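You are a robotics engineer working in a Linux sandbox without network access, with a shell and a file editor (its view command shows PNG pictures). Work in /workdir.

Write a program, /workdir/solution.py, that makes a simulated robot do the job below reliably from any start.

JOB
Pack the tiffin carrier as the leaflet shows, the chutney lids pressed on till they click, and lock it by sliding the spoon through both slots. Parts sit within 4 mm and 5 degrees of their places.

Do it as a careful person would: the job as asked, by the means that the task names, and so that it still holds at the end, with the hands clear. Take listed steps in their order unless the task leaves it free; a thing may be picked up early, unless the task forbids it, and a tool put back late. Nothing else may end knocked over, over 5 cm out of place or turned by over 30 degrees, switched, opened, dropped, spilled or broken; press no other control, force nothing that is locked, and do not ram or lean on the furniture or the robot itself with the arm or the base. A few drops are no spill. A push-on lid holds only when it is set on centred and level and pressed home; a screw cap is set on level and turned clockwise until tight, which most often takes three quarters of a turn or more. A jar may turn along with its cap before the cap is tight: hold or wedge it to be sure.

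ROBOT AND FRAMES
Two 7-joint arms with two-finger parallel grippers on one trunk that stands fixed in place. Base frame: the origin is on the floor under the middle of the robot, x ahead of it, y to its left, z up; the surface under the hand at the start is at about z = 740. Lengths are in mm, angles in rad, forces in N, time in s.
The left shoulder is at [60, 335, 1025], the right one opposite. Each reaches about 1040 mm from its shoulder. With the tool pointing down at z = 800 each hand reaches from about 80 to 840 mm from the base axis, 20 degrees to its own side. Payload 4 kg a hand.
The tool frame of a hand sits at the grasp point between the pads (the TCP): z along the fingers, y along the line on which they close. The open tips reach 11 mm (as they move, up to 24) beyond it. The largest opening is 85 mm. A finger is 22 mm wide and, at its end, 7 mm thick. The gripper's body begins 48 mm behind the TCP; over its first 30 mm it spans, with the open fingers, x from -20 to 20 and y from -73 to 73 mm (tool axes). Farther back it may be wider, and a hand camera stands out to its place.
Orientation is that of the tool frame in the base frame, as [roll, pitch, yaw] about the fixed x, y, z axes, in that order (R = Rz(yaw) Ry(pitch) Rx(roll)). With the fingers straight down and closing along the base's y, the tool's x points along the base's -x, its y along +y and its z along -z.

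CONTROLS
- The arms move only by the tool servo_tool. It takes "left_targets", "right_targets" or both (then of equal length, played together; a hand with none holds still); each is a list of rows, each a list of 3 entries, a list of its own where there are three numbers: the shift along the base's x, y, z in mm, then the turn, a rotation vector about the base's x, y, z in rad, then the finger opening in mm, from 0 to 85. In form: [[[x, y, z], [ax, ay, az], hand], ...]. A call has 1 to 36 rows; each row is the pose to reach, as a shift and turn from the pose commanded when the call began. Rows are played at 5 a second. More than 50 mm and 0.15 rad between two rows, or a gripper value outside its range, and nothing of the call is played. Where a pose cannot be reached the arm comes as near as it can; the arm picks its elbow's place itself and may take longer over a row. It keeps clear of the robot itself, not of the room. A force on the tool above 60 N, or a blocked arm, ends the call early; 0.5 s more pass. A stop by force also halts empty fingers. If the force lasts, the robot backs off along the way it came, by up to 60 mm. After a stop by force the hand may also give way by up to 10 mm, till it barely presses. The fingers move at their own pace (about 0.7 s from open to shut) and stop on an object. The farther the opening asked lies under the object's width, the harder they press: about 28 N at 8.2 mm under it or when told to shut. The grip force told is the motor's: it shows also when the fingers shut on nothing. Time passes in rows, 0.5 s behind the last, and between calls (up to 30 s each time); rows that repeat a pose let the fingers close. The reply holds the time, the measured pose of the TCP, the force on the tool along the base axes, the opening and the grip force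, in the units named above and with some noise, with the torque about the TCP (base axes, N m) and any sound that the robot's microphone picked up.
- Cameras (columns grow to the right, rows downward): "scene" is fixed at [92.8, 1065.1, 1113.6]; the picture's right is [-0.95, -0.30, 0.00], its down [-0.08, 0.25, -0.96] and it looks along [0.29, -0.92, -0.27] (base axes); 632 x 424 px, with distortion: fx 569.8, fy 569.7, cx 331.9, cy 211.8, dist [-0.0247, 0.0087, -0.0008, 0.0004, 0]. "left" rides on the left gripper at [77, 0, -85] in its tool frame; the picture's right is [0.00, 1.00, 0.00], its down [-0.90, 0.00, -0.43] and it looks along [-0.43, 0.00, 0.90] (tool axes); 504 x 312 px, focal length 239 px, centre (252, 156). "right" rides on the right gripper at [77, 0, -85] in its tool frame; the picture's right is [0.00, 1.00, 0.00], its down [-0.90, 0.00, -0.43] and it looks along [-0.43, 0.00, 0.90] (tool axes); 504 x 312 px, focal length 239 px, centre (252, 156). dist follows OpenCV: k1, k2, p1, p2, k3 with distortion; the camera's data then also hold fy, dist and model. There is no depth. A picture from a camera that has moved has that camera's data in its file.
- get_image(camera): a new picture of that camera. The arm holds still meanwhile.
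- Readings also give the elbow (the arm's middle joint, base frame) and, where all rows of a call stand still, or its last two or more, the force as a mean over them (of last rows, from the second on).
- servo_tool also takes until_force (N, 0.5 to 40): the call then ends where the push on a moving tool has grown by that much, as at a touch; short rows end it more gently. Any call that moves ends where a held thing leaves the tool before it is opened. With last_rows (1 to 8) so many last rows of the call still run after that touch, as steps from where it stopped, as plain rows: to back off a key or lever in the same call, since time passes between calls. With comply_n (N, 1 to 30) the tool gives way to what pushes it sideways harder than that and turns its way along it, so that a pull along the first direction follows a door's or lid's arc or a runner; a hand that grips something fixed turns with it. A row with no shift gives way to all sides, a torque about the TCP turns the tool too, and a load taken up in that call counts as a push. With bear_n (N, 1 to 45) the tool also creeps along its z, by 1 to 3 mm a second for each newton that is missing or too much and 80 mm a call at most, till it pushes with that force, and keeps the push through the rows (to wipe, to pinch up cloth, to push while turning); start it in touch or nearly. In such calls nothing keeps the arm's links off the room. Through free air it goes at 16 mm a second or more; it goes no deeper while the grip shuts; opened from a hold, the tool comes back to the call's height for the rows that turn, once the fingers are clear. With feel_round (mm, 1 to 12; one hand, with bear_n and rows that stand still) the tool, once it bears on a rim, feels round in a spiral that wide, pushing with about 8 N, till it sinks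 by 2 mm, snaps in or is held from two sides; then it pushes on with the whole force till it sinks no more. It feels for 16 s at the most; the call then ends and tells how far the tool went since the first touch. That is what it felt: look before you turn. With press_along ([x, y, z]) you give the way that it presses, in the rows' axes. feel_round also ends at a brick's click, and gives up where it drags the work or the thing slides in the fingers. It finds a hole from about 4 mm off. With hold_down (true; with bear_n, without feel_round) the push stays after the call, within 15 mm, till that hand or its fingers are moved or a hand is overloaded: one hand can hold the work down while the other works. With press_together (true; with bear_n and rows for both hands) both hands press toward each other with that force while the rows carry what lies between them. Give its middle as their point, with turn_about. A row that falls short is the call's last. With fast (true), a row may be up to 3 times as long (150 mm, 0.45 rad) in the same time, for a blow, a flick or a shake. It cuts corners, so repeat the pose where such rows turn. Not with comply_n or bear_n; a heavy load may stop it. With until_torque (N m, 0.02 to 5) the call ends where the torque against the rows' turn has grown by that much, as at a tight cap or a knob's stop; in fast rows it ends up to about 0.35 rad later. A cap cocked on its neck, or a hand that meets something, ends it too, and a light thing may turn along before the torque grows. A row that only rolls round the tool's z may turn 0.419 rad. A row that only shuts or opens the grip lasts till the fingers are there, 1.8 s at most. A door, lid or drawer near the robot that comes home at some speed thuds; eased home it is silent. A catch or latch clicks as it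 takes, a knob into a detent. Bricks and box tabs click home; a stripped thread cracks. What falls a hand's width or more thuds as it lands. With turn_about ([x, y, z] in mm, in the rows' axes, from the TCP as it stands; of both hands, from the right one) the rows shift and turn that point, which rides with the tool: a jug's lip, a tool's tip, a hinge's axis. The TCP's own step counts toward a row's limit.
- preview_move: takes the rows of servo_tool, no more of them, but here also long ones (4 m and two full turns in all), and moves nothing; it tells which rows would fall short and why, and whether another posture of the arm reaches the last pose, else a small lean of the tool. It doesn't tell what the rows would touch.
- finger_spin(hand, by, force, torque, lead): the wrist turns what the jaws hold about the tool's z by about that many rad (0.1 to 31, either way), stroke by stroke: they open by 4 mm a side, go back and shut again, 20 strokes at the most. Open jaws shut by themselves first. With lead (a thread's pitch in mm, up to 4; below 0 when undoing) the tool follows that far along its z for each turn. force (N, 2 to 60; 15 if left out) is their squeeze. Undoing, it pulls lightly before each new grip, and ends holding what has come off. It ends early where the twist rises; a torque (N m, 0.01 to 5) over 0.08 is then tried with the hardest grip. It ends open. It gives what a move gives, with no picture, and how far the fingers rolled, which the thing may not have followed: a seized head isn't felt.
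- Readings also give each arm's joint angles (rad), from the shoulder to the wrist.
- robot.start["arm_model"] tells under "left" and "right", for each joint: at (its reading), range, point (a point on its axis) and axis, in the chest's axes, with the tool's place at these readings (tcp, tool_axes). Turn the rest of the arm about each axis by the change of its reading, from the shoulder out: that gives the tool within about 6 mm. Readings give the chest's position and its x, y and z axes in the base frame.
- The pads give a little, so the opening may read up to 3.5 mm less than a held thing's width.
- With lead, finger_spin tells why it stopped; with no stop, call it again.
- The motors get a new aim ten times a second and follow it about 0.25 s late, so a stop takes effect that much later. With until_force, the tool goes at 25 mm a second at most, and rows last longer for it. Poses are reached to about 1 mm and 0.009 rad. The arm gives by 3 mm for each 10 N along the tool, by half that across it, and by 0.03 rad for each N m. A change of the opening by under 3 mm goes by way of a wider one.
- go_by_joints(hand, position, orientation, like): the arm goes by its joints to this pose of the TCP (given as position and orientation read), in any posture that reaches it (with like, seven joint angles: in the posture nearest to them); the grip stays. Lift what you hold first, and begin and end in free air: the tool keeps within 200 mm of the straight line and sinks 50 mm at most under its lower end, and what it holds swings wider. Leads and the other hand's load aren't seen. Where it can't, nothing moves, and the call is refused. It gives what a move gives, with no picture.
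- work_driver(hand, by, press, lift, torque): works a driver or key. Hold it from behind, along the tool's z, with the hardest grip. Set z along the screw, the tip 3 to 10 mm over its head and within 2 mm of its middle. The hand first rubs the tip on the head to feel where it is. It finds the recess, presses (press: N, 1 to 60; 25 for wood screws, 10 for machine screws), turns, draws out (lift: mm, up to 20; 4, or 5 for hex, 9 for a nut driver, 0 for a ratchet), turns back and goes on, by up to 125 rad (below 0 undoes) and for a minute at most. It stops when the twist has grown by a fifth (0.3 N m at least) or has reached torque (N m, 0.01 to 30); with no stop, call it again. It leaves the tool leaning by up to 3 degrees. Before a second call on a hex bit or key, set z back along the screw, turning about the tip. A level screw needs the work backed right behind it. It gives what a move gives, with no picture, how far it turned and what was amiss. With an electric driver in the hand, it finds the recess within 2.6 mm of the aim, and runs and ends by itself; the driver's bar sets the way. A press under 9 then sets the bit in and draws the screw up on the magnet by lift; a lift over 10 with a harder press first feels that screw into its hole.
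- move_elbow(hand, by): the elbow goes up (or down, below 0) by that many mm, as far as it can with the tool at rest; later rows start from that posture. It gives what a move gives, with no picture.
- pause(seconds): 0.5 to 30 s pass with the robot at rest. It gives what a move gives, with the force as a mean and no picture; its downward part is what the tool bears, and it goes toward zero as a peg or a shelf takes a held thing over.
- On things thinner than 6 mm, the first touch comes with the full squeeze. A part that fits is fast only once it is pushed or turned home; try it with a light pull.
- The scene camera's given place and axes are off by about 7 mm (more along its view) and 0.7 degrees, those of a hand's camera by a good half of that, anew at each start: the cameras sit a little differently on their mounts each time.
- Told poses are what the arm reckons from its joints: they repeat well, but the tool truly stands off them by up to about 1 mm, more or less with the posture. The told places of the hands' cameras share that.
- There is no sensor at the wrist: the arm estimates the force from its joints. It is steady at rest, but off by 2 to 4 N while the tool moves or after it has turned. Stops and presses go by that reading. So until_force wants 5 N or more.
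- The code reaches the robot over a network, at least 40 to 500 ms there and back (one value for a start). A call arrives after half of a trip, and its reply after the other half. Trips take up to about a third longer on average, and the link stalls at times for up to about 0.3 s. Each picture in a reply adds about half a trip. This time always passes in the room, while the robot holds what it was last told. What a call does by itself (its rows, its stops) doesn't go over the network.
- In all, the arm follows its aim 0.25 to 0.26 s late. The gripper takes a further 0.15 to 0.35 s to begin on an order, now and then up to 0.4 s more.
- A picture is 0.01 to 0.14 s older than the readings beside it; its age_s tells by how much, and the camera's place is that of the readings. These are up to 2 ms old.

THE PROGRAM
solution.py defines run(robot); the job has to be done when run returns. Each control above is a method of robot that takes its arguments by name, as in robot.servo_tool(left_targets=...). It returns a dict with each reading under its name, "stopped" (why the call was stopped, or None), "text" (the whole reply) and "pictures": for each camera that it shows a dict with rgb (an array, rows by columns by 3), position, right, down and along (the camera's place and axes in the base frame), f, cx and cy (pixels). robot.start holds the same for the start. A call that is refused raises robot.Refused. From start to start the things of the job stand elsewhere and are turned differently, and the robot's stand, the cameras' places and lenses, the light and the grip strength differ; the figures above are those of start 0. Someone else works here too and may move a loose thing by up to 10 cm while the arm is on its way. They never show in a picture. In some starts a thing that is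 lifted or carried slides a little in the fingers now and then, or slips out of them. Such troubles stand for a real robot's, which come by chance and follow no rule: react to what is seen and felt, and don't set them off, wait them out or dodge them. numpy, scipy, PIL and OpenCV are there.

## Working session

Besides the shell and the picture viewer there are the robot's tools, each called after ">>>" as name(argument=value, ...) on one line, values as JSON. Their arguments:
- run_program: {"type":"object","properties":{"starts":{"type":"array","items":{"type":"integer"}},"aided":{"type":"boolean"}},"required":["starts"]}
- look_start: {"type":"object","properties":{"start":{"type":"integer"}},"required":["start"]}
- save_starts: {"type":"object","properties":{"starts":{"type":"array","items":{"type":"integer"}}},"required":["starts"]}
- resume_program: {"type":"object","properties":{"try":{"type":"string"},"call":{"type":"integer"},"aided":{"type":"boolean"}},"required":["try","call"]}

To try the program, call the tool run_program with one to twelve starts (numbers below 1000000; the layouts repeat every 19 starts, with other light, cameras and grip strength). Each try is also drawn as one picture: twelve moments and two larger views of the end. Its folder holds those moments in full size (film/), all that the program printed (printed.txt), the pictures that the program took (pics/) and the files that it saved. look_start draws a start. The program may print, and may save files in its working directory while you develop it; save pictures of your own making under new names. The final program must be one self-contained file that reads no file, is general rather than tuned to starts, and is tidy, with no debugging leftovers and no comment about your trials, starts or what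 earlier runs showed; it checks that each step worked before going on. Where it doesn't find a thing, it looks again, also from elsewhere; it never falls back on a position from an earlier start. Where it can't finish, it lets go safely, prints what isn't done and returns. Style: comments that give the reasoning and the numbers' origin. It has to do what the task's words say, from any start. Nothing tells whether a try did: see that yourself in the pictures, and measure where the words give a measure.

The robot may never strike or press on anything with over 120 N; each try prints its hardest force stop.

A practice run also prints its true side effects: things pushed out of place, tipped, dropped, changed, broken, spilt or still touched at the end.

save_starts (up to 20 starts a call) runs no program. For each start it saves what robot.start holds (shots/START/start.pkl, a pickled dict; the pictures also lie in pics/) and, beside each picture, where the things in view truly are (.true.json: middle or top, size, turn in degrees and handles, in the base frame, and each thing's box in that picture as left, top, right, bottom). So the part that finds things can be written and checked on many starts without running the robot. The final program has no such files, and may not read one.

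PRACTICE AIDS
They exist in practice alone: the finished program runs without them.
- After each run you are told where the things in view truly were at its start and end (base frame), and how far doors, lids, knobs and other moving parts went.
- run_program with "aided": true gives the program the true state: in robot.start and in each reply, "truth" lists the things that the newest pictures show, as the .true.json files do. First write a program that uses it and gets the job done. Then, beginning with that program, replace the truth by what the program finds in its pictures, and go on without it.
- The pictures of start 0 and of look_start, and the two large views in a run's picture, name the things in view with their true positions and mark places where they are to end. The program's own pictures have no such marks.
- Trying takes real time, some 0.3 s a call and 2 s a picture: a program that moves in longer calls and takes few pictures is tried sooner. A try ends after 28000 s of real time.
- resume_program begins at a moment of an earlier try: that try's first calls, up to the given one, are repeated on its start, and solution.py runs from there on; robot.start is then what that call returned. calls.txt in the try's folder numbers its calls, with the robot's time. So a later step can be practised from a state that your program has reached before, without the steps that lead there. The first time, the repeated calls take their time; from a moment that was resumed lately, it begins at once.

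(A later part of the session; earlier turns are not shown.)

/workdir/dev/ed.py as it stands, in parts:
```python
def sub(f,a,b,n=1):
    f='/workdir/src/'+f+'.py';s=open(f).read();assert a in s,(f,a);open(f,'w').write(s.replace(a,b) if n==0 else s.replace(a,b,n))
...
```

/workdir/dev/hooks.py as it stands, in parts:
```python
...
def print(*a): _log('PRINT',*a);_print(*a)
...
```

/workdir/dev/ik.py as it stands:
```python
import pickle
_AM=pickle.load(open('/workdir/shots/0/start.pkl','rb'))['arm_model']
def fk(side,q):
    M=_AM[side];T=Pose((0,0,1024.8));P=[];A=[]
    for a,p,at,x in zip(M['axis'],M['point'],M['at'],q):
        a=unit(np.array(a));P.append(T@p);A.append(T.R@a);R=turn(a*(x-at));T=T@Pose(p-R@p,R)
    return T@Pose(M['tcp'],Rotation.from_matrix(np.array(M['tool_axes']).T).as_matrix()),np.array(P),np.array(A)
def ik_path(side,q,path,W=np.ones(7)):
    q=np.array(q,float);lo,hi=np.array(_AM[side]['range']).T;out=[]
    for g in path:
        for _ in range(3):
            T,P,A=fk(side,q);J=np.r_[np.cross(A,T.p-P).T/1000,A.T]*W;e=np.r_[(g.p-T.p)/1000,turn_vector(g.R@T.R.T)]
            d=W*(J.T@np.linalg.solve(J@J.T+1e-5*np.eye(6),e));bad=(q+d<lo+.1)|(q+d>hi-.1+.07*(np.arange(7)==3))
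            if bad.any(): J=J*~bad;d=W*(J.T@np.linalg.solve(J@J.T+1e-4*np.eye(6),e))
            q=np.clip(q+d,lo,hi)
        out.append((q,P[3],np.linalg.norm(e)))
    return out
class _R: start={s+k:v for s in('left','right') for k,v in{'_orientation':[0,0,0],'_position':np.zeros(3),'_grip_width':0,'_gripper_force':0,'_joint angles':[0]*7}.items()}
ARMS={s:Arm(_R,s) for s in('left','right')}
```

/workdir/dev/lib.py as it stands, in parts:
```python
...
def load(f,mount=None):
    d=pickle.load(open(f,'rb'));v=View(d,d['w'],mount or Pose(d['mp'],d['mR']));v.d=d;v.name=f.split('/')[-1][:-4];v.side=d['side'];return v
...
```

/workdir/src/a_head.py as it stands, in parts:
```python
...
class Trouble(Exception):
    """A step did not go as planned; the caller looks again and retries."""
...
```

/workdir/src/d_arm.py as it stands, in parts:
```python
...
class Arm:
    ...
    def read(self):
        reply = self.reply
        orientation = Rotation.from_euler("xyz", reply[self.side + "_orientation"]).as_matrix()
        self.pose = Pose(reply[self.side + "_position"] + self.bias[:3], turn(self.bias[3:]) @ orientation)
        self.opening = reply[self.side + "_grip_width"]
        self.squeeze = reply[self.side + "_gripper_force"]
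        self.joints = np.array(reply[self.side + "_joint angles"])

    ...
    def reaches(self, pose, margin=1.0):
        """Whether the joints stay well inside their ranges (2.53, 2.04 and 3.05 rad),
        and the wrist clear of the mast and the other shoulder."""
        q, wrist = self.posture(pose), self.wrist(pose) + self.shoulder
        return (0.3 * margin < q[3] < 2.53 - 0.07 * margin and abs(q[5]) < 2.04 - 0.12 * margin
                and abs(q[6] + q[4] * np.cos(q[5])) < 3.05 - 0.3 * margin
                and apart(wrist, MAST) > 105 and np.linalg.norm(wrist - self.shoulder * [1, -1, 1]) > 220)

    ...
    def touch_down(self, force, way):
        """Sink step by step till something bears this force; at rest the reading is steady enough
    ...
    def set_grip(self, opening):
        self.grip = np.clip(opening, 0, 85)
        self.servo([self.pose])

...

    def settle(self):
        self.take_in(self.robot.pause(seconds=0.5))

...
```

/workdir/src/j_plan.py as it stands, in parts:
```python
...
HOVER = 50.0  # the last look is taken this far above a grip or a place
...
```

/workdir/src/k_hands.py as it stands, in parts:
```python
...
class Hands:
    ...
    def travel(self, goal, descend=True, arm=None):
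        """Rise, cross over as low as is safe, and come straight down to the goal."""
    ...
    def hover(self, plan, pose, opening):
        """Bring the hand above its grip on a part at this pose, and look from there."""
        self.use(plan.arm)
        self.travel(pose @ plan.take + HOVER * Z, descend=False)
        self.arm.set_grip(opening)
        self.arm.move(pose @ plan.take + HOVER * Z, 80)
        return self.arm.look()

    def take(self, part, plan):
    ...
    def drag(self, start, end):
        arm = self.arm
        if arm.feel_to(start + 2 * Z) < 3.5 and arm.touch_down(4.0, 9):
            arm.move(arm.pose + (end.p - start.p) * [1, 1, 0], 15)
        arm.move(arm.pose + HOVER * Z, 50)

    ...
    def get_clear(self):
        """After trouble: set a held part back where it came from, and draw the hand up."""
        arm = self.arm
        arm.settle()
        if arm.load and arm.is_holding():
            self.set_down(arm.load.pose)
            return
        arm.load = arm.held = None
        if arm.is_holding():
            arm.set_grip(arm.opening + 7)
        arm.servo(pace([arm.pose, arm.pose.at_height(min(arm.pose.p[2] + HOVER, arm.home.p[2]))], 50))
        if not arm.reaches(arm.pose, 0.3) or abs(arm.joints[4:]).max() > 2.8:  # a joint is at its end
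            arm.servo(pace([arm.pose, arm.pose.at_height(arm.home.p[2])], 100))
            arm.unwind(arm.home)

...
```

```bash
cd /workdir && cat src/i_bench.py; cat dev/lg.sh; cat dev/ed.py
```

```text
# ---------------------------------------------------------------- what stands where

WHITE_TRAY, RED_TRAY = (138, 148), (154, 174)  # half sizes
TO_THE_RIGHT = -np.pi / 2
CELL = 5.0  # of the height map


class Bench:
    """The things on the table, as last seen."""

    def __init__(self):
        self.frame, self.cover, self.spoon = make_frame(), make_cover(), make_spoon()
        self.tins = {colour: make_tin(colour) for colour in DIVIDERS}
        self.pakodas = [copy.copy(pakoda) for pakoda in [make_pakoda()] * 6]
        self.eggs = [copy.copy(egg) for egg in [make_egg()] * 2]
        self.pots = {colour: make_pot(colour) for colour in ("green", "red")}
        self.caps = {colour: make_cap(colour) for colour in self.pots}
        self.loose = [*self.tins.values(), self.cover, self.spoon, *self.pakodas, *self.eggs,
                      *self.pots.values(), *self.caps.values()]
        self.packed = [self.frame]
        self.top = self.frame  # the uppermost steel part in the frame
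        self.trays = {}
        self.fixed = np.zeros((0, 3))

    def obstacles(self, without):
        """Points on all things but one. The spoon's grips are made to fit beside its rests."""
        points = [part.pose @ part.surface for part in self.loose + self.packed if part.pose and part is not without]
        if self.trays and without is not self.spoon:
            points.append(self.trays[WHITE_TRAY] @ spoon_rests()[:, 0])
        return np.concatenate([self.fixed] + points)

    def floor(self, p):
        on_tray = any((abs(pose.inv @ p)[:2] < size).all() for size, pose in self.trays.items())
        return TRAY if on_tray else TABLE

    def resting(self, part, pose):
        return Pose.flat([*pose.p[:2], self.floor(pose.p) - part.bottom], pose.yaw)

    def over_dividers(self, hand, opening):
        """A hand pose, raised so far that the fingers clear the dividers of the uppermost tin."""
        return hand + max(0, self.top.pose.p[2] + self.top.finger_floor - lowest(hand, opening)) * Z

    def heights(self, load=None, berth=0, more=None):
        """A function that tells how high things stand within 20 mm of given points.
        The frame counts as a pillar of radius `berth`."""
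        def cells(points):
            return tuple(np.clip((points[:, :2] + [200, 900]) / CELL, 0, [259, 379]).astype(int).T)

        points = self.obstacles(load) if more is None else np.concatenate([self.obstacles(load), more])
        if berth and self.frame.pose:
            pillar = lathe(*[(radius, UPRIGHT_TOP) for radius in range(10, berth, 20)])
            points = np.concatenate([points, self.frame.pose @ pillar])
        grid = np.full((260, 380), TRAY + TIN_HEIGHT)  # as high as a tin, should one have been moved
        np.maximum.at(grid, cells(points), points[:, 2])
        grid = cv2.dilate(grid, np.ones((9, 9)))
        return lambda points: grid[cells(points)]

    def note_trays(self, views):
        for size in (WHITE_TRAY, RED_TRAY):
            rim = tray_rim(*size)
            edges = np.concatenate([rim, egg_cradles()]) if size == WHITE_TRAY else rim
            surface = np.concatenate([edges, tray_rim(*np.add(size, 2)), tray_rim(*np.add(size, -2))])[:, 0]
            tray = Part("tray", surface, 1, model=lambda eye: edges[::5])
            guesses = [Pose.flat(p + TABLE * Z, yaw) for yaw in angles(4, 4)
                       for p in find_anywhere(views, Pose.flat(TABLE * Z, yaw) @ rim, 1)]
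            self.trays[size] = max((tray.sight(views, guess, 6, 2 * DEG) for guess in guesses), key=score_of)[0]
            self.fixed = np.concatenate([self.fixed, self.trays[size] @ tray.surface])

    def note_leaflet(self, views, sheet):
        """The sheet is 460 wide, and stands where the views agree on what its plane shows."""
        pitch = 4
        flats = [flatten(view, sheet, pitch) for view in views]
        agreement = sum((a * b * m * n)[:60].sum(0) for (a, m), (b, n) in itertools.combinations(flats, 2))
        agreement = np.minimum(agreement / np.percentile(agreement, 70), 1)
        first = np.convolve(agreement, np.ones(460 // pitch), "valid").argmax()
        cells = np.dstack(np.meshgrid(np.arange(first - 6, first + 460 // pitch + 6, 2), np.arange(0, 78, 2)))
        self.fixed = np.concatenate([self.fixed, sheet_points(sheet, cells, pitch).reshape(-1, 3)])

    def note_all(self, views):
        self.note_steel(views)
        self.note_coloured(views)
        if self.spoon in self.loose:
            self.note_spoon(views)

    def note_steel(self, views):
        """Find the frame with what is packed in it, and the tins and lid that are still loose."""
        def sightings(part, z):
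            radius, height = rims.get(part, (RIM_RADIUS, RIM_Z))
            places = find_anywhere(views, ring(radius, z + height), 6)
            return [part.sight(views, Pose(p + z * Z), 4, np.pi) for p in places]

        def with_marks(part, model, found):
            """The rims look alike, so what sets a part apart counts once more."""
            return [(pose, score and score + search_edges(part.shown_in(views, pose), model, pose, 2, 1)[1])
                    for pose, score in found]

        rims = {self.frame: (FRAME_RADIUS, FRAME_FLOOR), self.cover: (TIN_RADIUS, COVER_TOP)}
        rise = self.top.pose.p[2] - TABLE if self.top.pose else 0
        stacks = sightings(self.top, TABLE + rise)
        if self.top.pose:
            stacks.append(self.top.sight(views, self.top.pose, 4, 0.05))
        pose, score = max(with_marks(self.top, lambda eye: self.bare_uprights(eye) - rise * Z, stacks), key=score_of)
        if score < 2 * self.top.least_score:
            raise Trouble("the frame is not to be seen")
        self.shift_stack(pose)
        marks = {tin: fittings_model(colour) for colour, tin in self.tins.items()}
        marks[self.cover] = lambda eye: ring(KNOB_RADIUS, KNOB_TOP)
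        found = {part: [(pose, score * (apart(pose.p, self.frame.pose.p) > 120))
                        for pose, score in with_marks(part, model, sightings(part, TRAY))]
                 for part, model in marks.items() if part in self.loose}
        choices = [choice for choice in itertools.product(*found.values())
                   if all(apart(a.p, b.p) > 100 for (a, _), (b, _) in itertools.combinations(choice, 2))]
        for part, (pose, _) in zip(found, max(choices, key=lambda choice: sum(map(score_of, choice)), default=())):
            part.pose = facing(self.resting(part, pose), TO_THE_RIGHT)

    def bare_uprights(self, eye):
        covered = 12 if self.top is self.frame else self.top.pose.p[2] - TABLE + self.top.top
        return upright_edges(eye, min(covered, 172))

    def note_spoon(self, views):
        """The spoon lies on its rests, unless it shows clearly better somewhere else."""
        def from_bowl(eye):
            return spoon_model(eye + BOWL_X * X) - BOWL_X * X

        spoon = self.spoon
        on_rests = self.trays[WHITE_TRAY] @ Pose.flat((113, 0, REST_TOP + BAR_HALF_HEIGHT), TO_THE_RIGHT)
        pose, score = spoon.sight(views, on_rests, 4, 2 * DEG)
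        found = [(pose, score + 0.1)]
        for yaw in angles(180, 20)[1:]:
            bowl = Pose.flat((TRAY + BOWL_DEPTH) * Z, yaw)
            for p in find_anywhere(views, bowl @ bowl_rim(), 3):
                shown = spoon.shown_in(views, bowl @ Pose(-BOWL_X * X) + p)
                if shown:
                    guess = search_edges(shown, from_bowl, bowl + p, 2, 2, angles(14, 1))[0] @ Pose(-BOWL_X * X)
                    found.append(spoon.sight(views, self.resting(spoon, guess), 2, 0.0))
        spoon.pose = max(found, key=score_of)[0]

    def sightings(self, part, views, z):
        """Everything in the views that could be this coloured part standing at about this height."""
        found = []
        middle = z + (part.top - part.bottom) / 2
        for p in find_patches(views, part.tint, middle, 0.45 * part.radius, 1.3 * part.radius):
            pose, score = part.sight(views, Pose([*p[:2], z - part.bottom]), 8, np.pi, rise=2)
            inside = pose @ ring(0.55 * part.radius, 0.75 * part.top)[:, 0]
            seen = np.concatenate([sample(view.chroma, view.project(inside))[view.sees(inside)] for view in views])
            if score > 0.4 and len(seen):
                seen = seen[np.argsort(np.linalg.norm(seen, axis=1))[len(seen) // 2:]].mean(0)
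                if min([*TINTS.values(), (0.08, 0.04)], key=lambda tint: apart(seen, tint)) == part.tint:
                    found.append((pose, score))
        return found

    def note_coloured(self, views):
        """Give each loose coloured part the best sighting that no other part explains better."""
        parts = [part for part in self.loose if part.tint]
        found = [(score, name, pose) for name, part in {part.name: part for part in parts}.items()
                 for pose, score in self.sightings(part, views, TABLE + 2)
                 if apart(pose.p, self.frame.pose.p) > TIN_RADIUS + 10]
        for part in parts:
            part.pose = None
        for score, name, pose in sorted(found, key=lambda entry: -entry[0]):
            waiting = [part for part in parts if part.name == name and not part.pose]
            if waiting and all(apart(part.pose.p, pose.p) > 22 for part in parts if part.pose):
                waiting[0].pose = self.resting(waiting[0], pose)

    def note_packed(self, part):
        self.loose.remove(part)
        self.packed.append(part)

    def note_lost(self, part):
        self.packed.remove(part)
        self.loose.append(part)
        part.pose = None

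    def shift_stack(self, pose):
        """The uppermost steel part was seen at this pose; all that is packed went with it."""
        pose = Pose.flat([*pose.p[:2], self.top.pose.p[2] if self.top.pose else TABLE], pose.yaw)
        if self.top.pose:
            pose = facing(pose, self.top.pose.yaw)
            shift = pose @ self.top.pose.inv
            for part in self.packed:
                part.pose = shift @ part.pose
        else:  # the frame's x, the leaflet's right, is where the spoon goes in
            pose = facing(pose, heading(RIGHT_SHOULDER - pose.p))
        self.top.pose = pose

    def note_stack(self, view, span=8):
        """Bring the frame and its contents up to date from a close view. Returns how much higher
        they show than they are, as the arm's reckoning of its own height is a little off."""
        pose, score = self.top.sight([view], self.top.pose, span, span / 100, rise=1)
        edges = pose @ self.top.model(pose.inv @ view.camera.p)[:, 0]
        if score < 0.23 * max(view.sees(edges).mean(), 0.3):  # the hand and its load hide a part of them
            raise Trouble("the frame is not where it was")
        self.shift_stack(pose)
        if self.top is not self.frame:
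            slack = [0.5, 0.5, 0.01, 1e-4, 1e-4, 0.007]
            self.frame.pose = fit_edges([view], self.bare_uprights, self.frame.pose, slack)
        return pose.p[2] - self.top.pose.p[2]


def facing(pose, yaw):
    """Of a pose and its twin half a turn away, the one that is nearer to this yaw."""
    return pose @ Pose.flat((0, 0, 0), np.pi * (abs(wrap(pose.yaw - yaw)) > np.pi / 2))


#!/bin/bash
# lg.sh run pattern before after
grep -v "frame err" runs/$1/log.txt | sed 's/tilt 0.[01] //; s/__look//; s/| \(left\|right\)_moment.*//' | grep -B$3 -A${4:-0} -E "$2" | cut -c1-190
def sub(f,a,b,n=1):
    f='/workdir/src/'+f+'.py';s=open(f).read();assert a in s,(f,a);open(f,'w').write(s.replace(a,b) if n==0 else s.replace(a,b,n))
def between(f,a,b,new):
    f='/workdir/src/'+f+'.py';s=open(f).read();i=s.index(a);j=s.index(b,i) if b else len(s);open(f,'w').write(s[:i]+new+s[j:])
```

```bash
cd /workdir && python - <<'E'
exec(open('dev/ed.py').read())
sub('k_hands','touch_down(4.0, 9)','touch_down(2.0, 9)')
E
for r in 017_start17 017_start53 017_start58 015_start57; do echo == $r; dev/lg.sh $r "fell short" 7 2; done; cat dev/mock.py | head -120
```

```text
== 017_start17
450s c189 ELBOW [ 0.2  0.2  0.9  1.5 -0.1  1.6  0.2]
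462s c192 ELBOW [-1.8 -0.7 -2.9  2.3 -1.4 -0.6  0.2]
463s c193   grip 48.0 -> 48.1 0.0 F [1.6, 0.4, 0.5]
466s c196 look v032_r_hover [373.2 -34.1 819.3] [-180  -45    0] w 48.1 q3 -2.8
466s c196   sight pakoda 0.72 [389.4 -31.9 754.7] yaw -178.7 moved [2.  2.1 0. ] [-0.   0.   1.2] err [ 0.4  1.1 12.7] yaw 158.3 ttilt 159 dip 0.0
470s c197   feel_to left 0.7 [ 0.4  0.4 -0.4] z 768.7 F [-0.6, -1.5, 0.3]
472s c198   grip 27.4 -> 29.6 8.1 F [0.0, -1.8, 0.1]
482s c203 PRINT the right hand did not get there: it fell short
492s c208 ELBOW [-1.7 -0.6 -2.8  2.3 -1.4 -0.5  0.3]
497s c210   feel_to left 0.7 [ 0.5 -0.2  0.4] z 769.4 F [0.3, 0.3, 1.4]
499s c211   grip 39.3 -> 39.7 0.0 F [-0.1, 0.5, 2.0]
510s c216 PRINT the right hand did not get there: it fell short
537s c226 look v033_r_overview [ 417.5  -65.7 1070. ] [-180  -26    0] w 85.3 q3 -0.6
542s c229 look v034_r_overview [ 416.5 -344.9 1069.8] [-180  -25    0] w 85.3 q3 0.1
== 017_start53
228s c115 look v023_l_look_at [ 526.7 -165.1  870.4] [105 -26   0] w 84.7 q3 -0.3
228s c115   sight green pot lid 0.84 [ 535.4 -200.7  744. ] yaw 0.0 moved [ 0.3 -4.   0. ] [-0.  0.  0.] 
228s c115 INSPECTED green pot lid 
228s c115 CAPDRAG [ 0. 20. -0.] [ 0.3 16.   0. ]
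242s c122 look v024_r_look_at [ 703.4 -174.8  869.9] [165 -25   0] w 85.0 q3 0.0
242s c122   sight pakoda 0.79 [ 736.7 -181.5  740. ] yaw 126.7 moved [0.8 1.4 0. ] [ 0.   0.  -8.4] err [-0.3 -0.5  0. ] yaw 1.7 ttilt 0 dip 0.0
242s c122 INSPECTED pakoda err [-0.3 -0.5  0. ] yaw 1.7 ttilt 0 dip 0.0
250s c125 PRINT the right hand did not get there: it fell short
266s c135 look v025_r_overview [ 467.2  -15.9 1069.6] [-180  -25    0] w 85.0 q3 -0.5
271s c138 look v026_r_overview [ 466.8 -294.2 1070.1] [-180  -25    0] w 85.0 q3 -0.2
== 017_start58
246s c117 INSPECTED pakoda err [-1.   0.2  0. ] yaw 1.6 ttilt 0 dip -0.0
260s c120 ELBOW [ 1.6 -0.2  1.9  1.5  0.2  1.6 -0.2]
272s c123   grip 48.0 -> 48.2 0.0 F [-2.6, -1.4, 3.0]
276s c126 look v025_r_hover [314.2 133.7 815.9] [176  15   0] w 48.2 q3 -0.5
276s c126   sight pakoda 0.75 [311.7 132.5 752.1] yaw -5.5 moved [ 0.7 -0.7  0. ] [-0.  0. -2.] err [-0.3 -0.5 12.1] yaw -148.5 ttilt 0 dip 0.0
280s c127   feel_to left 0.3 [-0.3  0.  -0.2] z 765.4 F [0.8, 0.7, -0.1]
282s c128   grip 27.3 -> 31.0 7.6 F [0.2, 1.5, -1.8]
293s c133 PRINT the right hand did not get there: it fell short
299s c136 ELBOW [ 0.8  0.7 -0.2  1.2 -0.1  1.4 -1. ]
305s c138   feel_to left 1.1 [0.2 0.9 0.5] z 766.2 F [-0.5, -1.1, 0.1]
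== 015_start57
1234s c539 PLAN egg right direct 7.3 [-70  16   0] goal [360.6 116.1 825.5] 0.0s real 1953
1238s c541 ELBOW [ 2.3 -0.4  2.5  2.3  0.2  0.8  0.7]
1239s c542   grip 69.6 -> 70.1 0.0 F [0.4, -0.5, -0.5]
1242s c545 look v088_r_hover [ 248.1 -368.6  826.8] [-141    9  -19] w 70.1 q3 2.6
1242s c545   sight egg 0.77 [ 246.3 -363.6  760.8] yaw -74.1 tilt 20.0 moved [ 0.  -0.4 -0.1] [ 0. -0.  1.] err [-0.7 -1.6  0.8] yaw -1.1 ttilt 20 dip 20.0
1246s c546   feel_to left 0.5 [-0.4 -0.1  0.2] z 776.9 F [0.0, -0.6, -0.4]
1248s c547   grip 46.4 -> 52.8 17.3 F [0.2, -1.2, -0.8]
1258s c552 PRINT the right hand did not get there: it fell short
1265s c555 ELBOW [ 2.1 -0.5  2.2  2.3  0.4  0.9  0.5]
1270s c557 STOP stopped in row 13 (right hand): the force on the tool changed by as much as was asked; the commanded pose now lies on the row's line, as far along as the tool got
1270s c557   feel_to left 0.5 [ 0.5  0.  -0.1] z 776.9 F [-1.2, -0.6, -1.4]
1272s c558   grip 62.8 -> 63.4 0.0 F [-0.9, 0.0, -1.5]
1280s c562 ELBOW [ 2.6 -0.2  2.2  1.6  0.1  1.4 -1. ]
1286s c566 PRINT the right hand did not get there: it fell short
1296s c570 ELBOW [ 3.  -0.1  2.6  1.6  0.1  1.4 -0.9]
1302s c575 look v089_r_overview [ 417.7  -64.9 1070.2] [-180  -25    0] w 85.1 q3 1.9
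# kinematic mock: whole job without vision; reports joint margins, elbow height, troubles
__name__='x';exec(open('/workdir/dev/t13.py').read());exec(open('/workdir/dev/ik.py').read())
class Mock:
    class Refused(Exception): pass
    def __init__(s,P):
        s.P=P;s.q={a.side:a.posture(a.home) for a in P.hands.arms};s.t=0;s.g=dict(left=85,right=85);s.notes=[];s.low=2000;s.q7=0;s.pics=0
        for a in P.hands.arms: s.q[a.side]=ik_path(a.side,s.q[a.side],[a.home])[-1][0]
    def reply(s,stopped=None):
        r=dict(stopped=stopped,heard='click')
        for k,q in s.q.items():
            T,Pn,_=fk(k,q);r.update({k+'_position':T.p,k+'_orientation':Rotation.from_matrix(T.R).as_euler('xyz'),k+'_grip_width':s.g[k],k+'_gripper_force':0,k+'_joint angles':q,k+'_elbow':Pn[3],k+'_wrist_force':[0,0,0]})
        return r
    def where(s): return '/'.join(f.name for f in __import__('traceback').extract_stack()[4:-3] if f.name not in('follow','servo','attempt','pack'))
    def servo_tool(s,**k):
        for side in s.q:
            if side+'_targets' in k:
                rows=k[side+'_targets'];T=fk(side,s.q[side])[0];path=[Pose(T.p+p,turn(w)@T.R) for p,w,g in rows]
                assert len(rows)<=36
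                for a,b in zip([T]+path,path): assert np.linalg.norm(a.p-b.p)<50 and np.linalg.norm(turn_vector(a.R@b.R.T))<.15,s.where()
                o=ik_path(side,s.q[side],path);s.q[side]=o[-1][0];s.g[side]=rows[-1][2];s.t+=.2*len(rows)+.9
                low=min(e[2] for _,e,_ in o);q7=max(abs(q[6]) for q,_,_ in o);q4=min(q[3] for q,_,_ in o);q6=max(abs(q[5]) for q,_,_ in o);q5=max(abs(q[4]) for q,_,_ in o);err=max(e for _,_,e in o)
                def body(k,q):
                    T,Pn,_=fk(k,q);return np.concatenate([np.linspace(Pn[1],Pn[3],10),np.linspace(Pn[3],Pn[5],10),np.linspace(Pn[5],T.p,10)])
                other=[k for k in s.q if k!=side][0];ob=np.r_[body(other,s.q[other]),np.linspace([-66,0,900],[-66,0,1700],20)];gap=min(np.linalg.norm(body(side,q)[:,None]-ob,axis=2).min() for q,_,_ in o[::-4])
                if gap<150: s.notes.append(f'  GAP {gap:.0f} {s.where()}')
                s.low=min(s.low,low);s.q7=max(s.q7,q7)
                if low<1120 or q7>2.9 or err>.004 or q4<.2 or q6>1.93 or q5>2.5: s.notes.append(f'  {side} low{low:.0f} q7 {q7:.2f} q4 {q4:.2f} q5 {q5:.1f} q6 {q6:.2f} err {err*1000:.0f} {T.p.round()}>{path[-1].p.round()} {s.where()}')
        return s.reply()
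    def pause(s,seconds): s.t+=seconds+.5;return s.reply()
    def go_by_joints(s,hand,position,orientation,like):
        s.q[hand]=ik_path(hand,like,[Pose(position,Rotation.from_euler('xyz',orientation).as_matrix())])[-1][0];s.t+=4;return s.reply()
    def move_elbow(s,hand,by):
        q=s.q[hand];T=fk(hand,q)[0];s.t+=2.5
        for _ in range(60):
            _,Pn,A=fk(hand,q);n=np.linalg.svd(np.r_[np.cross(A,T.p-Pn).T/1000,A.T])[2][-1]*.05
            c=max((q+n,q-n),key=lambda c:fk(hand,c)[1][3][2])
            if fk(hand,c)[1][3][2]<=Pn[3][2] or abs(c[6])>2.9: break
            q=ik_path(hand,c,[T])[-1][0]
        s.q[hand]=q;return s.reply()
    def get_image(s,camera):
        C=fk(camera,s.q[camera])[0]@MOUNT;s.t+=1.5;s.pics+=1
        return dict(pictures={camera:dict(rgb=np.zeros((312,504,3)),f=239,cx=252,cy=156,position=C.p,right=C.R[:,0],down=C.R[:,1],along=C.R[:,2])})
rng=np.random.default_rng(0)
Part.sight=lambda s,v,g,*a,**k:(g,.9);Part.sight_held=lambda s,v,g:(g,.9);Part.refine=lambda s,v,g,k:(g,.9);Part.colouring=lambda *a:1
search_edges=lambda v,m,g,*a,**k:(g,.9);fit_edges=lambda v,m,g,*a,**k:g;View.tinted=lambda s,t:s
Threader.carrier_shift=lambda *a:0;Threader.gauge_spoon=lambda *a:True
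def _close(s,w,f): s.set_grip(w);s.shut=w;s.robot.t+=2
Arm.close_on=_close;Arm.is_holding=lambda s:s.grip==getattr(s,'shut',0)
Bench.note_all=lambda *a:None;toppling=lambda *a:None;Arm.touch_down=lambda *a:True
_plan0=plan_move
def plan_move(*a):
    p,d=_plan0(*a);PL.append(f"{a[1].name[:3]}{p.arm and p.arm.side[0].upper()}{p.cost:.0f}{'' if d else '*'}");return p,d
if os.environ.get('EXTRA'): exec(open(os.environ['EXTRA']).read())
for s in map(int,sys.argv[1:]):
    t0=time.time();P=packer(s);M=Mock(P);P.troubles=(Trouble,Mock.Refused);PL=[]
    for a in P.hands.arms: a.robot=M;a.strength=30;a.take_in(M.reply())
    P.pack();print(s,f'sim {M.t:.0f} pics {M.pics} low {M.low:.0f} q7 {M.q7:.2f}',*PL,f'({time.time()-t0:.0f}s)');[print(n[:170]) for n in M.notes[:4]];sys.stdout.flush()
```

```bash
cd /workdir && cat dev/hooks.py; cat dev/t51.py; cat dev/st.py
```

```text
# ---- development hooks (not part of the final program)
import pickle as _pk, sys as _sys, time as _time, traceback as _tb
np.set_printoptions(precision=1, suppress=True, linewidth=200)
_S=dict(n=0,truth=[],t=0,calls=0,t0=_time.time());_logf=open('log.txt','w')
def _log(*a):
    _logf.write(f"{_S['t']:.0f}s c{_S['calls']} "+' '.join(str(x) for x in a)+'\n');_logf.flush()
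_print=print
def print(*a): _log('PRINT',*a);_print(*a)
def _who(k=2,n=2): return '_'.join(_sys._getframe(j).f_code.co_name for j in range(k+n-1,k-1,-1)).replace('<','').replace('>','')
class _Robot:
    def __init__(s,r): s.r=r;s.start=r.start;s.Refused=r.Refused
    def __getattr__(s,n):
        def f(**k):
            rep=getattr(s.r,n)(**k);_S['calls']+=1;_S['t']=rep.get('time_s',_S['t']);_S['rep']=rep
            if n=='move_elbow': _log('ELBOW',np.array(rep[k['hand']+'_joint angles']))
            if n=='get_image': _S['truth']=rep.get('truth') or []
            if rep.get('stopped'): _log('STOP',rep['stopped'][:200])
            for key in rep:
                if 'sound' in key or 'hear' in key or 'micro' in key: _log('SOUND',key,rep[key])
            if 'bear_n' in k or _S['calls']==1: _log('TEXT',list(rep.keys()) if _S['calls']==1 else '',' | '.join(l for l in rep['text'].split('\n') if not any(w in l for w in ('joint ang','elbow','chest','orientation')))[:900])
            return rep
        return f
_look0=Arm.look
def _look(self):
    v=_look0(self);rep=_S['rep']
    name=f"v{_S['n']:03d}_{self.side[0]}_{_who()}";_S['n']+=1
    _pk.dump(dict(rep['pictures'][self.side],w=self.opening,mp=self.mount.p,mR=self.mount.R,side=self.side,truth=rep.get('truth'),q=self.joints,t=_S['t'],state=_state()),open(name+'.pkl','wb'))
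    v.name=name;_log('look',name,self.pose.p,_ypr(self.pose),'w',self.opening,'q3',self.joints[2].round(1))
    return v
Arm.look=_look
def _ypr(h): return (Rotation.from_matrix(h.R@FINGERS_DOWN.T).as_euler('ZYX')*[1,-1,1]/DEG).round().astype(int)
_NM={'frame':'frame','red tin':'red-b','yellow tin':'yellow-b','green tin':'green-b','tiffin lid':'tiffin lid','spoon':'spoon','pakoda':'pakoda','egg':'egg','red pot':'tomato','green pot':'mint','green pot lid':'green pot lid','red pot lid':'red pot lid'}
def _vs_truth(part,pose):
    T=[t for t in _S['truth'] if _NM.get(part.name,'?') in t['name']]
    if not T: return ''
    t=min(T,key=lambda t:apart(pose.p,t['centre']));c=pose@(Z*t['size'][2]/2*(part.name not in('spoon','egg')))
    return f"err {c-t['centre']} yaw {wrap(pose.yaw/DEG-t['yaw'],360/min(part.turns,1000)):.1f} ttilt {t['tilt']} dip {pose.dip/DEG:.1f}"
_sight0=Part.sight
def _sight(self,views,guess,*a,**k):
    pose,score=_sight0(self,views,guess,*a,**k)
    if len(views)<=2 and (_who(2,1) not in('take_stock','sighting') or score<.45):
        d=guess.inv@pose
        _log('  sight',self.name,f'{score:.2f}',pose.p,f'yaw {pose.yaw/DEG:.1f} tilt {pose.tilt/DEG:.1f} moved',pose.p-guess.p,turn_vector(d.R)/DEG,_vs_truth(self,pose))
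    return pose,score
Part.sight=_sight
_held0=Part.sight_held
def _held(self,view,guess):
    pose,score=_held0(self,view,guess)
    _log('  held',self.name,f'{score:.2f} moved',pose.p-guess.p,_vs_truth(self,pose))
    return pose,score
Part.sight_held=_held
def _rel(berths):
    B=_S['P'].bench;T=_S['truth'];top=[t for t in T if _NM[B.top.name] in t['name']]
    if not top: return
    F=facing(Pose.flat(top[0]['centre'],top[0]['yaw']*DEG),B.top.pose.yaw);out=[]
    for b in berths:
        Q=[t for t in T if _NM[b.parts[0].name] in t['name'] and apart((F@b.places[0]).p,t['centre'])<20]
        if Q:
            m,q=min((((F@q).inv@Pose.flat(Q[0]['centre'],Q[0]['yaw']*DEG),q) for q in b.places),key=lambda m:abs(m[0].yaw))
            e=(B.top.pose@q).inv@b.part.pose if b.part else Pose()
            out.append(f"({m.p[0]:.1f},{m.p[1]:.1f} {m.yaw/DEG:.0f}d t{Q[0]['tilt']}|{e.p[0]:.1f},{e.p[1]:.1f} {e.yaw/DEG:.0f})")
    _log('REL',B.top.name,top[0]['centre'],top[0]['yaw'],top[0]['tilt'],*out)
def _wrapm(cls,name,after):
    f0=getattr(cls,name)
    def f(self,*a,**k):
        r=f0(self,*a,**k);after(self,r,*a);return r
    setattr(cls,name,f)
_wrapm(Arm,'feel_to',lambda s,r,*a:_log('  feel_to left',round(r,1),s.pose.p-a[0].p,'z',s.pose.p[2].round(1),'F',s.reply[s.side+'_wrist_force']))
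_wrapm(Arm,'set_grip',lambda s,r,*a:a[0]<85 and (s.squeeze>1 or _who(3,1)!='close_on') and _log('  grip',round(float(a[0]),1),'->',s.opening,s.reply[s.side+'_gripper_force'],'F',s.reply[s.side+'_wrist_force']))
_wrapm(Bench,'note_stack',lambda s,r,*a:_log('  frame',_vs_truth(s.frame,s.frame.pose)))
_wrapm(Packer,'take_stock',lambda s,r,*a:_rel(*a))
_wrapm(Part,'colouring',lambda s,r,*a:r<.7 and _log('  colouring',s.name,round(r,2)))
_wrapm(Hands,'nudge',lambda s,r,*a:_log('NUDGED',a[0].name,a[1].goal.p-a[0].pose.p,round(wrap(a[1].goal.yaw-a[0].pose.yaw)/DEG,1),_ypr(a[1].take),round(a[1].cost,1)))
_wrapm(Hands,'inspect',lambda s,r,*a:_log('INSPECTED',a[0].name,_vs_truth(a[0],a[0].pose)))
_wrapm(Hands,'stand_up',lambda s,r,*a:_log('STOOD'))
_wrapm(Hands,'drag',lambda s,r,*a:_log('DRAGGED',a[1].p-a[0].p,_ypr(a[0])))
_right0=plan_righting
def plan_righting(*a):
    t=_time.time();l,p=_right0(*a);_log('RIGHT tilt',round(np.arccos(a[2].pose.R[2,2])/DEG),p.arm and p.arm.side,round(p.cost,1),p.take and (_ypr(l.pose@p.take),_ypr(p.goal@p.take),p.goal.p,round(p.goal.dip/DEG)),round(_time.time()-t));return l,p
def _watched(s,r,*a):
    p=s.arm.pose@s.arm.held;T={t['name']:(t['centre'],t['yaw'],t['tilt']) for t in _S['truth'] if 'spoon' in t['name'] or 'frame' in t['name']}
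    _log('WATCH moved',round(r,1),'aim',s.aim.p,'tip',(s.frame.inv@p)@(SPOON_TIP*X),'dip',round(p.dip/DEG,2),'held',s.arm.held.inv.p,round(s.arm.held.inv.dip/DEG,2),*T.values())
_wrapm(Threader,'watch',_watched)
_plan0=plan_move
def plan_move(*a):
    t=_time.time();p,d=_plan0(*a);_log('PLAN',a[1].name,p.arm and p.arm.side,'direct' if d else 'RELAY',round(p.cost,1),p.take and _ypr(p.take),'goal',p.goal and p.goal.p,p.take and p.take.p,'room',round(room_to_take(a[0],a[1],p),1),f'{_time.time()-t:.1f}s real {_time.time()-_S["t0"]:.0f}');return p,d
def _parts(B): return [B.frame,*B.tins.values(),B.cover,B.spoon,*B.pakodas,*B.eggs,*B.pots.values(),*B.caps.values()]
def _state():
    P=_S['P'];B=P.bench;A=_parts(B);pr=lambda p:(p.p,p.R) if p else None
    return dict(strength=[a.strength for a in P.hands.arms],poses=[pr(p.pose) for p in A],packed=[A.index(p) for p in B.packed],top=A.index(B.top),trays={k:pr(v) for k,v in B.trays.items()},fixed=B.fixed.astype(np.float32),
        arms=[(pr(a.mount),a.bias.copy(),a.grip,A.index(a.load) if a.load else None,pr(a.held)) for a in P.hands.arms],arm=P.hands.arms.index(P.hands.arm),calls=_S['calls'])
def _restore(P,d):
    B=P.bench;A=_parts(B);po=lambda q:Pose(*q) if q else None
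    for p,q in zip(A,d['poses']): p.pose=po(q)
    for a,q in zip(P.hands.arms,d['strength']): a.strength=q
    B.packed=[A[k] for k in d['packed']];B.loose=[p for p in A if p not in B.packed];B.top=A[d['top']];B.trays={k:po(v) for k,v in d['trays'].items()};B.fixed=d['fixed'].astype(float)
    for a,(m,b,g,l,h) in zip(P.hands.arms,d['arms']): a.mount,a.bias,a.grip,a.load,a.held=po(m),b,g,(None if l is None else A[l]),po(h)
    P.hands.arm=P.hands.arms[d['arm']]
_init0=Packer.__init__
def _init(self,robot): _S['P']=self;_init0(self,robot)
Packer.__init__=_init
_run0=run
def run(robot):
    try: _main(_Robot(robot))
    except Exception: _log(_tb.format_exc());_print(_tb.format_exc()[-300:])
    _print('sim',_S['t'],'real',round(_time.time()-_S['t0']),'pics',_S['n'])
_main=_run0
exec(open('dev/st.py').read())
for run,n,name in(('015_start52',98,'green pot lid'),('015_start53',46,'pakoda'),('014_start17',136,'green pot lid')):
    P,B,v=at(run,n);T=B.trays[WHITE_TRAY];part=min([p for p in B.loose if p.name==name and p.pose],key=lambda p:apart(T.inv@p.pose.p,[0,-100,0]));O=B.obstacles(part)
    for a in P.hands.arms: a.pose=a.home
    t=time.time();s=way_out(part,O);plan=plan_drag(P.hands.arms,part,s,O);print(s@T.R,plan.cost,_ypr(plan.take),time.time()-t)
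P,B,v=at('015_start57',30);rng=np.random.default_rng(0);V,Rs=pickle.load(open('tmp/hull0_48.pkl','rb'));Rs=[R for R in Rs if R[2,2]<.9]
for p in B.pakodas:
  if p in B.loose:
    R=Rs[rng.integers(len(Rs))];m=p.pose@PAKODA_MIDDLE;m[2]=B.floor(m)-(V@R.T)[:,2].min();p.pose=Pose(m-R@PAKODA_MIDDLE,R);t=time.time();l,q=plan_righting(B,P.hands.arms,p)
    print(round(np.arccos(R[2,2])/DEG),q.arm.side,round(q.cost,1),q.take and (_ypr(l.pose@q.take),_ypr(q.goal@q.take),q.goal.p,round(q.goal.dip/DEG)),round(time.time()-t))
    if q.cost==np.inf: print(p.pose.p,apart(B.obstacles(p),p.pose.p).min(),[len(easy_grips(a,l,B.obstacles(p))) for a in P.hands.arms],list(free_spots(B,p)))
exec(open('/workdir/dev/lib.py').read())
class _R:
    Refused=RuntimeError
    start={s+k:v for s in('left','right') for k,v in {'_position':np.zeros(3),'_orientation':np.zeros(3),'_grip_width':85,'_gripper_force':0,'_joint angles':np.zeros(7)}.items()}
_h=open('/workdir/dev/hooks.py').read();exec(_h[_h.index('def _parts'):_h.index('_init0=')]);exec(_h[_h.index('def _ypr'):_h.index('_NM=')])
def at(run,n):
    v=load(glob.glob(f'/workdir/runs/{run}/v{n:03d}*')[0]);P=Packer(_R());_restore(P,v.d['state']);return P,P.bench,v
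```

```bash
cd /workdir && python - <<'E'
exec(open('dev/ed.py').read())
sub('d_arm','''    def settle(self):''','''    def is_wound_up(self):
        """Whether a wrist joint is near its end, or the elbow has come round over the shoulder."""
        return abs(self.joints[2]) > 1.5 or abs(self.joints[4:]).max() > 2.95

    def settle(self):''')
sub('k_hands','''        if not arm.reaches(arm.pose, 0.3) or abs(arm.joints[4:]).max() > 2.8:  # a joint is at its end
''','''        if not arm.reaches(arm.pose, 0.3) or arm.is_wound_up():
''')
sub('k_hands','''        self.travel(pose @ plan.take + HOVER * Z, descend=False)
        self.arm.set_grip(opening)
''','''        self.travel(pose @ plan.take + HOVER * Z, descend=False)
        if self.arm.is_wound_up():
            raise Trouble(f"the {self.arm.side} arm has wound itself up")
        self.arm.set_grip(opening)
''')
E
cat dev/t13.py; cat dev/ik.py; python - <<'E'
import glob,pickle,numpy as np
Q=[]
for f in glob.glob('/workdir/runs/01[3-7]*/v*hover*.pkl'):
    Q.append((pickle.load(open(f,'rb'))['q'],f))
print(len(Q))
for q,f in Q:
    if abs(q[2])>1.0 or abs(q[4:]).max()>2.75: print(q.round(2),f[14:])
E
```

```text
exec(open('/workdir/dev/lib.py').read())
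class FR:
    Refused=OSError
    start={f'{s}_{k}':v for s in('left','right') for k,v in dict(orientation=[3.14,0,0],position=[0,0,0],grip_width=85,gripper_force=0,wrist_force=[0,0,0]).items()}
for s in('left','right'): FR.start[s+'_joint angles']=[0]*7
def parts_of(B): return [B.frame,*B.tins.values(),B.cover,B.spoon,*B.pakodas,*B.eggs,*B.pots.values(),*B.caps.values()]
NM={'frame':'frame','red tin':'red-b','yellow tin':'yellow-b','green tin':'green-b','tiffin lid':'tiffin lid','spoon':'spoon','pakoda':'pakoda','egg':'egg','red pot':'tomato','green pot':'mint'}
def packer(s):
    P=Packer(FR);B=P.bench;f=f'tmp/bench{s}c.pkl'
    if not os.path.exists(f):
        run=[r for r in sorted(glob.glob('runs/0*_start*')) if int(r.split('start')[1].split('_')[0])%19==s and glob.glob(r+'/v014*')][-1];V=[load(g) for g in sorted(glob.glob(run+'/v*.pkl'))[:15]];st=V[-1].d['state']
        V=[v for v in V if 'overview' in v.name]
        for v in V: v.remount(Pose(*st['arms'][v.side=='right'][0]))
        B.fixed=st['fixed'][st['fixed'][:,2]>760].astype(float);t0=time.time();B.note_trays(V);B.note_all(V)
        T=[t for v in V for t in v.d['truth'] or []];o=[]
        for p in parts_of(B):
            if p.pose is None: o.append(p.name+' MISSING')
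            elif p.name in NM and T:
                t=min([t for t in T if NM[p.name] in t['name']],key=lambda t:apart(p.pose.p,t['centre']))
                o.append(f"{p.name[:3]} {apart(p.pose.p,t['centre']):.0f}/{wrap(p.pose.yaw/DEG-t['yaw'],360/min(p.turns,999)):.0f}")
                if p.name=='egg': p.pose=Pose.flat(p.pose.p,t['yaw']*DEG,t['tilt']*DEG)
        print(s,', '.join(o),round(time.time()-t0))
        pickle.dump(dict(parts=[(p.pose.p,p.pose.R) if p.pose else None for p in parts_of(B)],fixed=B.fixed,trays={k:(v.p,v.R) for k,v in B.trays.items()}),open(f,'wb'))
    d=pickle.load(open(f,'rb'))
    for p,q in zip(parts_of(B),d['parts']): p.pose=Pose(*q) if q else None
    B.fixed=d['fixed'];B.trays={k:Pose(*v) for k,v in d['trays'].items()}
    for a in P.hands.arms: a.pose=a.home
    B.frame.pose = facing(B.frame.pose, heading(P.hands.right.shoulder - B.frame.pose.p))
    return P
def ypr(h):
    return (Rotation.from_matrix(h.R@FINGERS_DOWN.T).as_euler('ZYX')*[1,-1,1]/DEG).round().astype(int)
if __name__=='__main__':
  only=os.environ.get('ONLY','')
  for s in map(int,sys.argv[1:]):
    P=packer(s);B=P.bench;H=P.hands
    for step,*arg in [t for _,*u in P.steps() for t in ([(u[0],b.parts,b.places) for b in u[1]] if u[0]==P.fill else [u])]:
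        if step==P.stack: parts,places=arg,[Pose((FRAME_FLOOR if B.top is B.frame else STACK_PITCH)*Z)]
        elif step==P.fill: parts,places=arg
        elif step==P.close_pot: parts,places=[B.caps[arg[0]]],[Pose(B.top.pose.inv@B.pots[arg[0]].pose.p+CAP_SEAT*Z)]
        elif step==P.lock: parts,places=[B.spoon],[spoon_at(98)+(TABLE-B.top.pose.p[2])*Z]
        else: continue
        t0=time.time();parts=[p for p in parts if p in B.loose];part=parts[0]
        if not only or part.name in only:
            puts=P.ways_in(parts[0],parts[0].grips,places)
            part=min(parts,key=lambda part:best_transfer(part,part.pose,puts,B.obstacles(part)).cost)
            for it in range(3):
                try: plan,direct=plan_move(B,part,puts)
                except Trouble as e: print(s,e,round(time.time()-t0,1));break
                O=B.obstacles(part)
                if plan.cost>4 or not direct: print(s,part.name,plan.arm.side,'' if direct else 'RELAY',round(plan.cost,1),ypr(plan.take),'drop %.1f'%(plan.goal.p[2]-(B.top.pose@places[0]).p[2]),'clear %.1f %.1f'%tuple(clearance(p@plan.take,plan.grip.width+5,O) for p in (part.pose,plan.goal)),'dip',round(part.pose.dip/DEG),'%.1fs'%(time.time()-t0))
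                part.pose=plan.goal
                if direct: break
            if part is B.spoon:
                H.arm=a=plan.arm;a.held=plan.take.inv;T=Threader(H);w=T.watcher
                w.set_grip=w.unwind=lambda *a:0
                w.follow=lambda path,sp:print('  watch',(B.frame.pose.inv@path[1]@MOUNT).p.round(),ypr(path[1]),w.posture(path[1]),'holder',a.posture(T.hand_at(98)),a.reaches(T.hand_at(-85)))
                w.settle=lambda:1/0
                try: T.post_watch()
                except ZeroDivisionError: pass
        part.pose=B.top.pose@places[0];B.note_packed(part)
        if part.name=='pakoda' and 'shove' in only:
            print('   shove',[(round(p.cost),round(p.grip.width)) if p.cost<1e9 else None for d in shifts_round(3) for p in [plan_shove(H.arms,part,part.pose@Pose(d),B.obstacles(part))]])
        if step==P.stack: B.top=part
import pickle
_AM=pickle.load(open('/workdir/shots/0/start.pkl','rb'))['arm_model']
def fk(side,q):
    M=_AM[side];T=Pose((0,0,1024.8));P=[];A=[]
    for a,p,at,x in zip(M['axis'],M['point'],M['at'],q):
        a=unit(np.array(a));P.append(T@p);A.append(T.R@a);R=turn(a*(x-at));T=T@Pose(p-R@p,R)
    return T@Pose(M['tcp'],Rotation.from_matrix(np.array(M['tool_axes']).T).as_matrix()),np.array(P),np.array(A)
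def ik_path(side,q,path,W=np.ones(7)):
    q=np.array(q,float);lo,hi=np.array(_AM[side]['range']).T;out=[]
    for g in path:
        for _ in range(3):
            T,P,A=fk(side,q);J=np.r_[np.cross(A,T.p-P).T/1000,A.T]*W;e=np.r_[(g.p-T.p)/1000,turn_vector(g.R@T.R.T)]
            d=W*(J.T@np.linalg.solve(J@J.T+1e-5*np.eye(6),e));bad=(q+d<lo+.1)|(q+d>hi-.1+.07*(np.arange(7)==3))
            if bad.any(): J=J*~bad;d=W*(J.T@np.linalg.solve(J@J.T+1e-4*np.eye(6),e))
            q=np.clip(q+d,lo,hi)
        out.append((q,P[3],np.linalg.norm(e)))
    return out
class _R: start={s+k:v for s in('left','right') for k,v in{'_orientation':[0,0,0],'_position':np.zeros(3),'_grip_width':0,'_gripper_force':0,'_joint angles':[0]*7}.items()}
ARMS={s:Arm(_R,s) for s in('left','right')}
922
[ 1.33  0.64 -0.11  2.27  1.46  0.76 -2.78] 015_start58/v086_r_hover__look.pkl
[ 1.    0.65 -0.3   2.38  1.73  0.84 -2.88] 015_start58/v045_r_hover__look.pkl
[-0.56  0.84 -0.01  1.77 -0.43  1.24  2.83] 016_start61/v028_r_hover__look.pkl
[ 1.01  0.64  0.01  1.89  0.2   0.98 -2.81] 016_start61/v062_l_hover__look.pkl
[ 0.86  0.68 -0.44  2.31  1.71  0.92 -2.79] 015_start61/v083_r_hover__look.pkl
[ 0.02  0.74 -0.07  1.65 -0.14  1.11  2.77] 015_start66/v044_r_hover__look.pkl
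[ 2.32 -0.51  2.56  2.33  0.27  0.77  0.66] 015_start57/v088_r_hover__look.pkl
[-1.68 -0.72 -2.77  2.31 -1.28 -0.51  0.1 ] 017_start17/v032_r_hover__look.pkl
[-2.13 -0.61 -2.63  1.82 -0.26  0.81  0.75] 014_start16/v041_l_hover__look.pkl
[-1.47 -0.48 -2.57  2.4  -0.48  0.02 -0.19] 014_start16/v032_l_hover__look.pkl
[-1.87 -0.59 -2.6   1.99  0.18  0.63 -1.67] 014_start16/v043_l_hover__look.pkl
[-2.18 -0.61 -2.66  1.81 -0.3   0.86  0.97] 014_start16/v045_l_hover__look.pkl
[-2.18 -0.77 -2.64  1.69  0.07  0.76 -1.66] 014_start16/v037_l_hover__look.pkl
```

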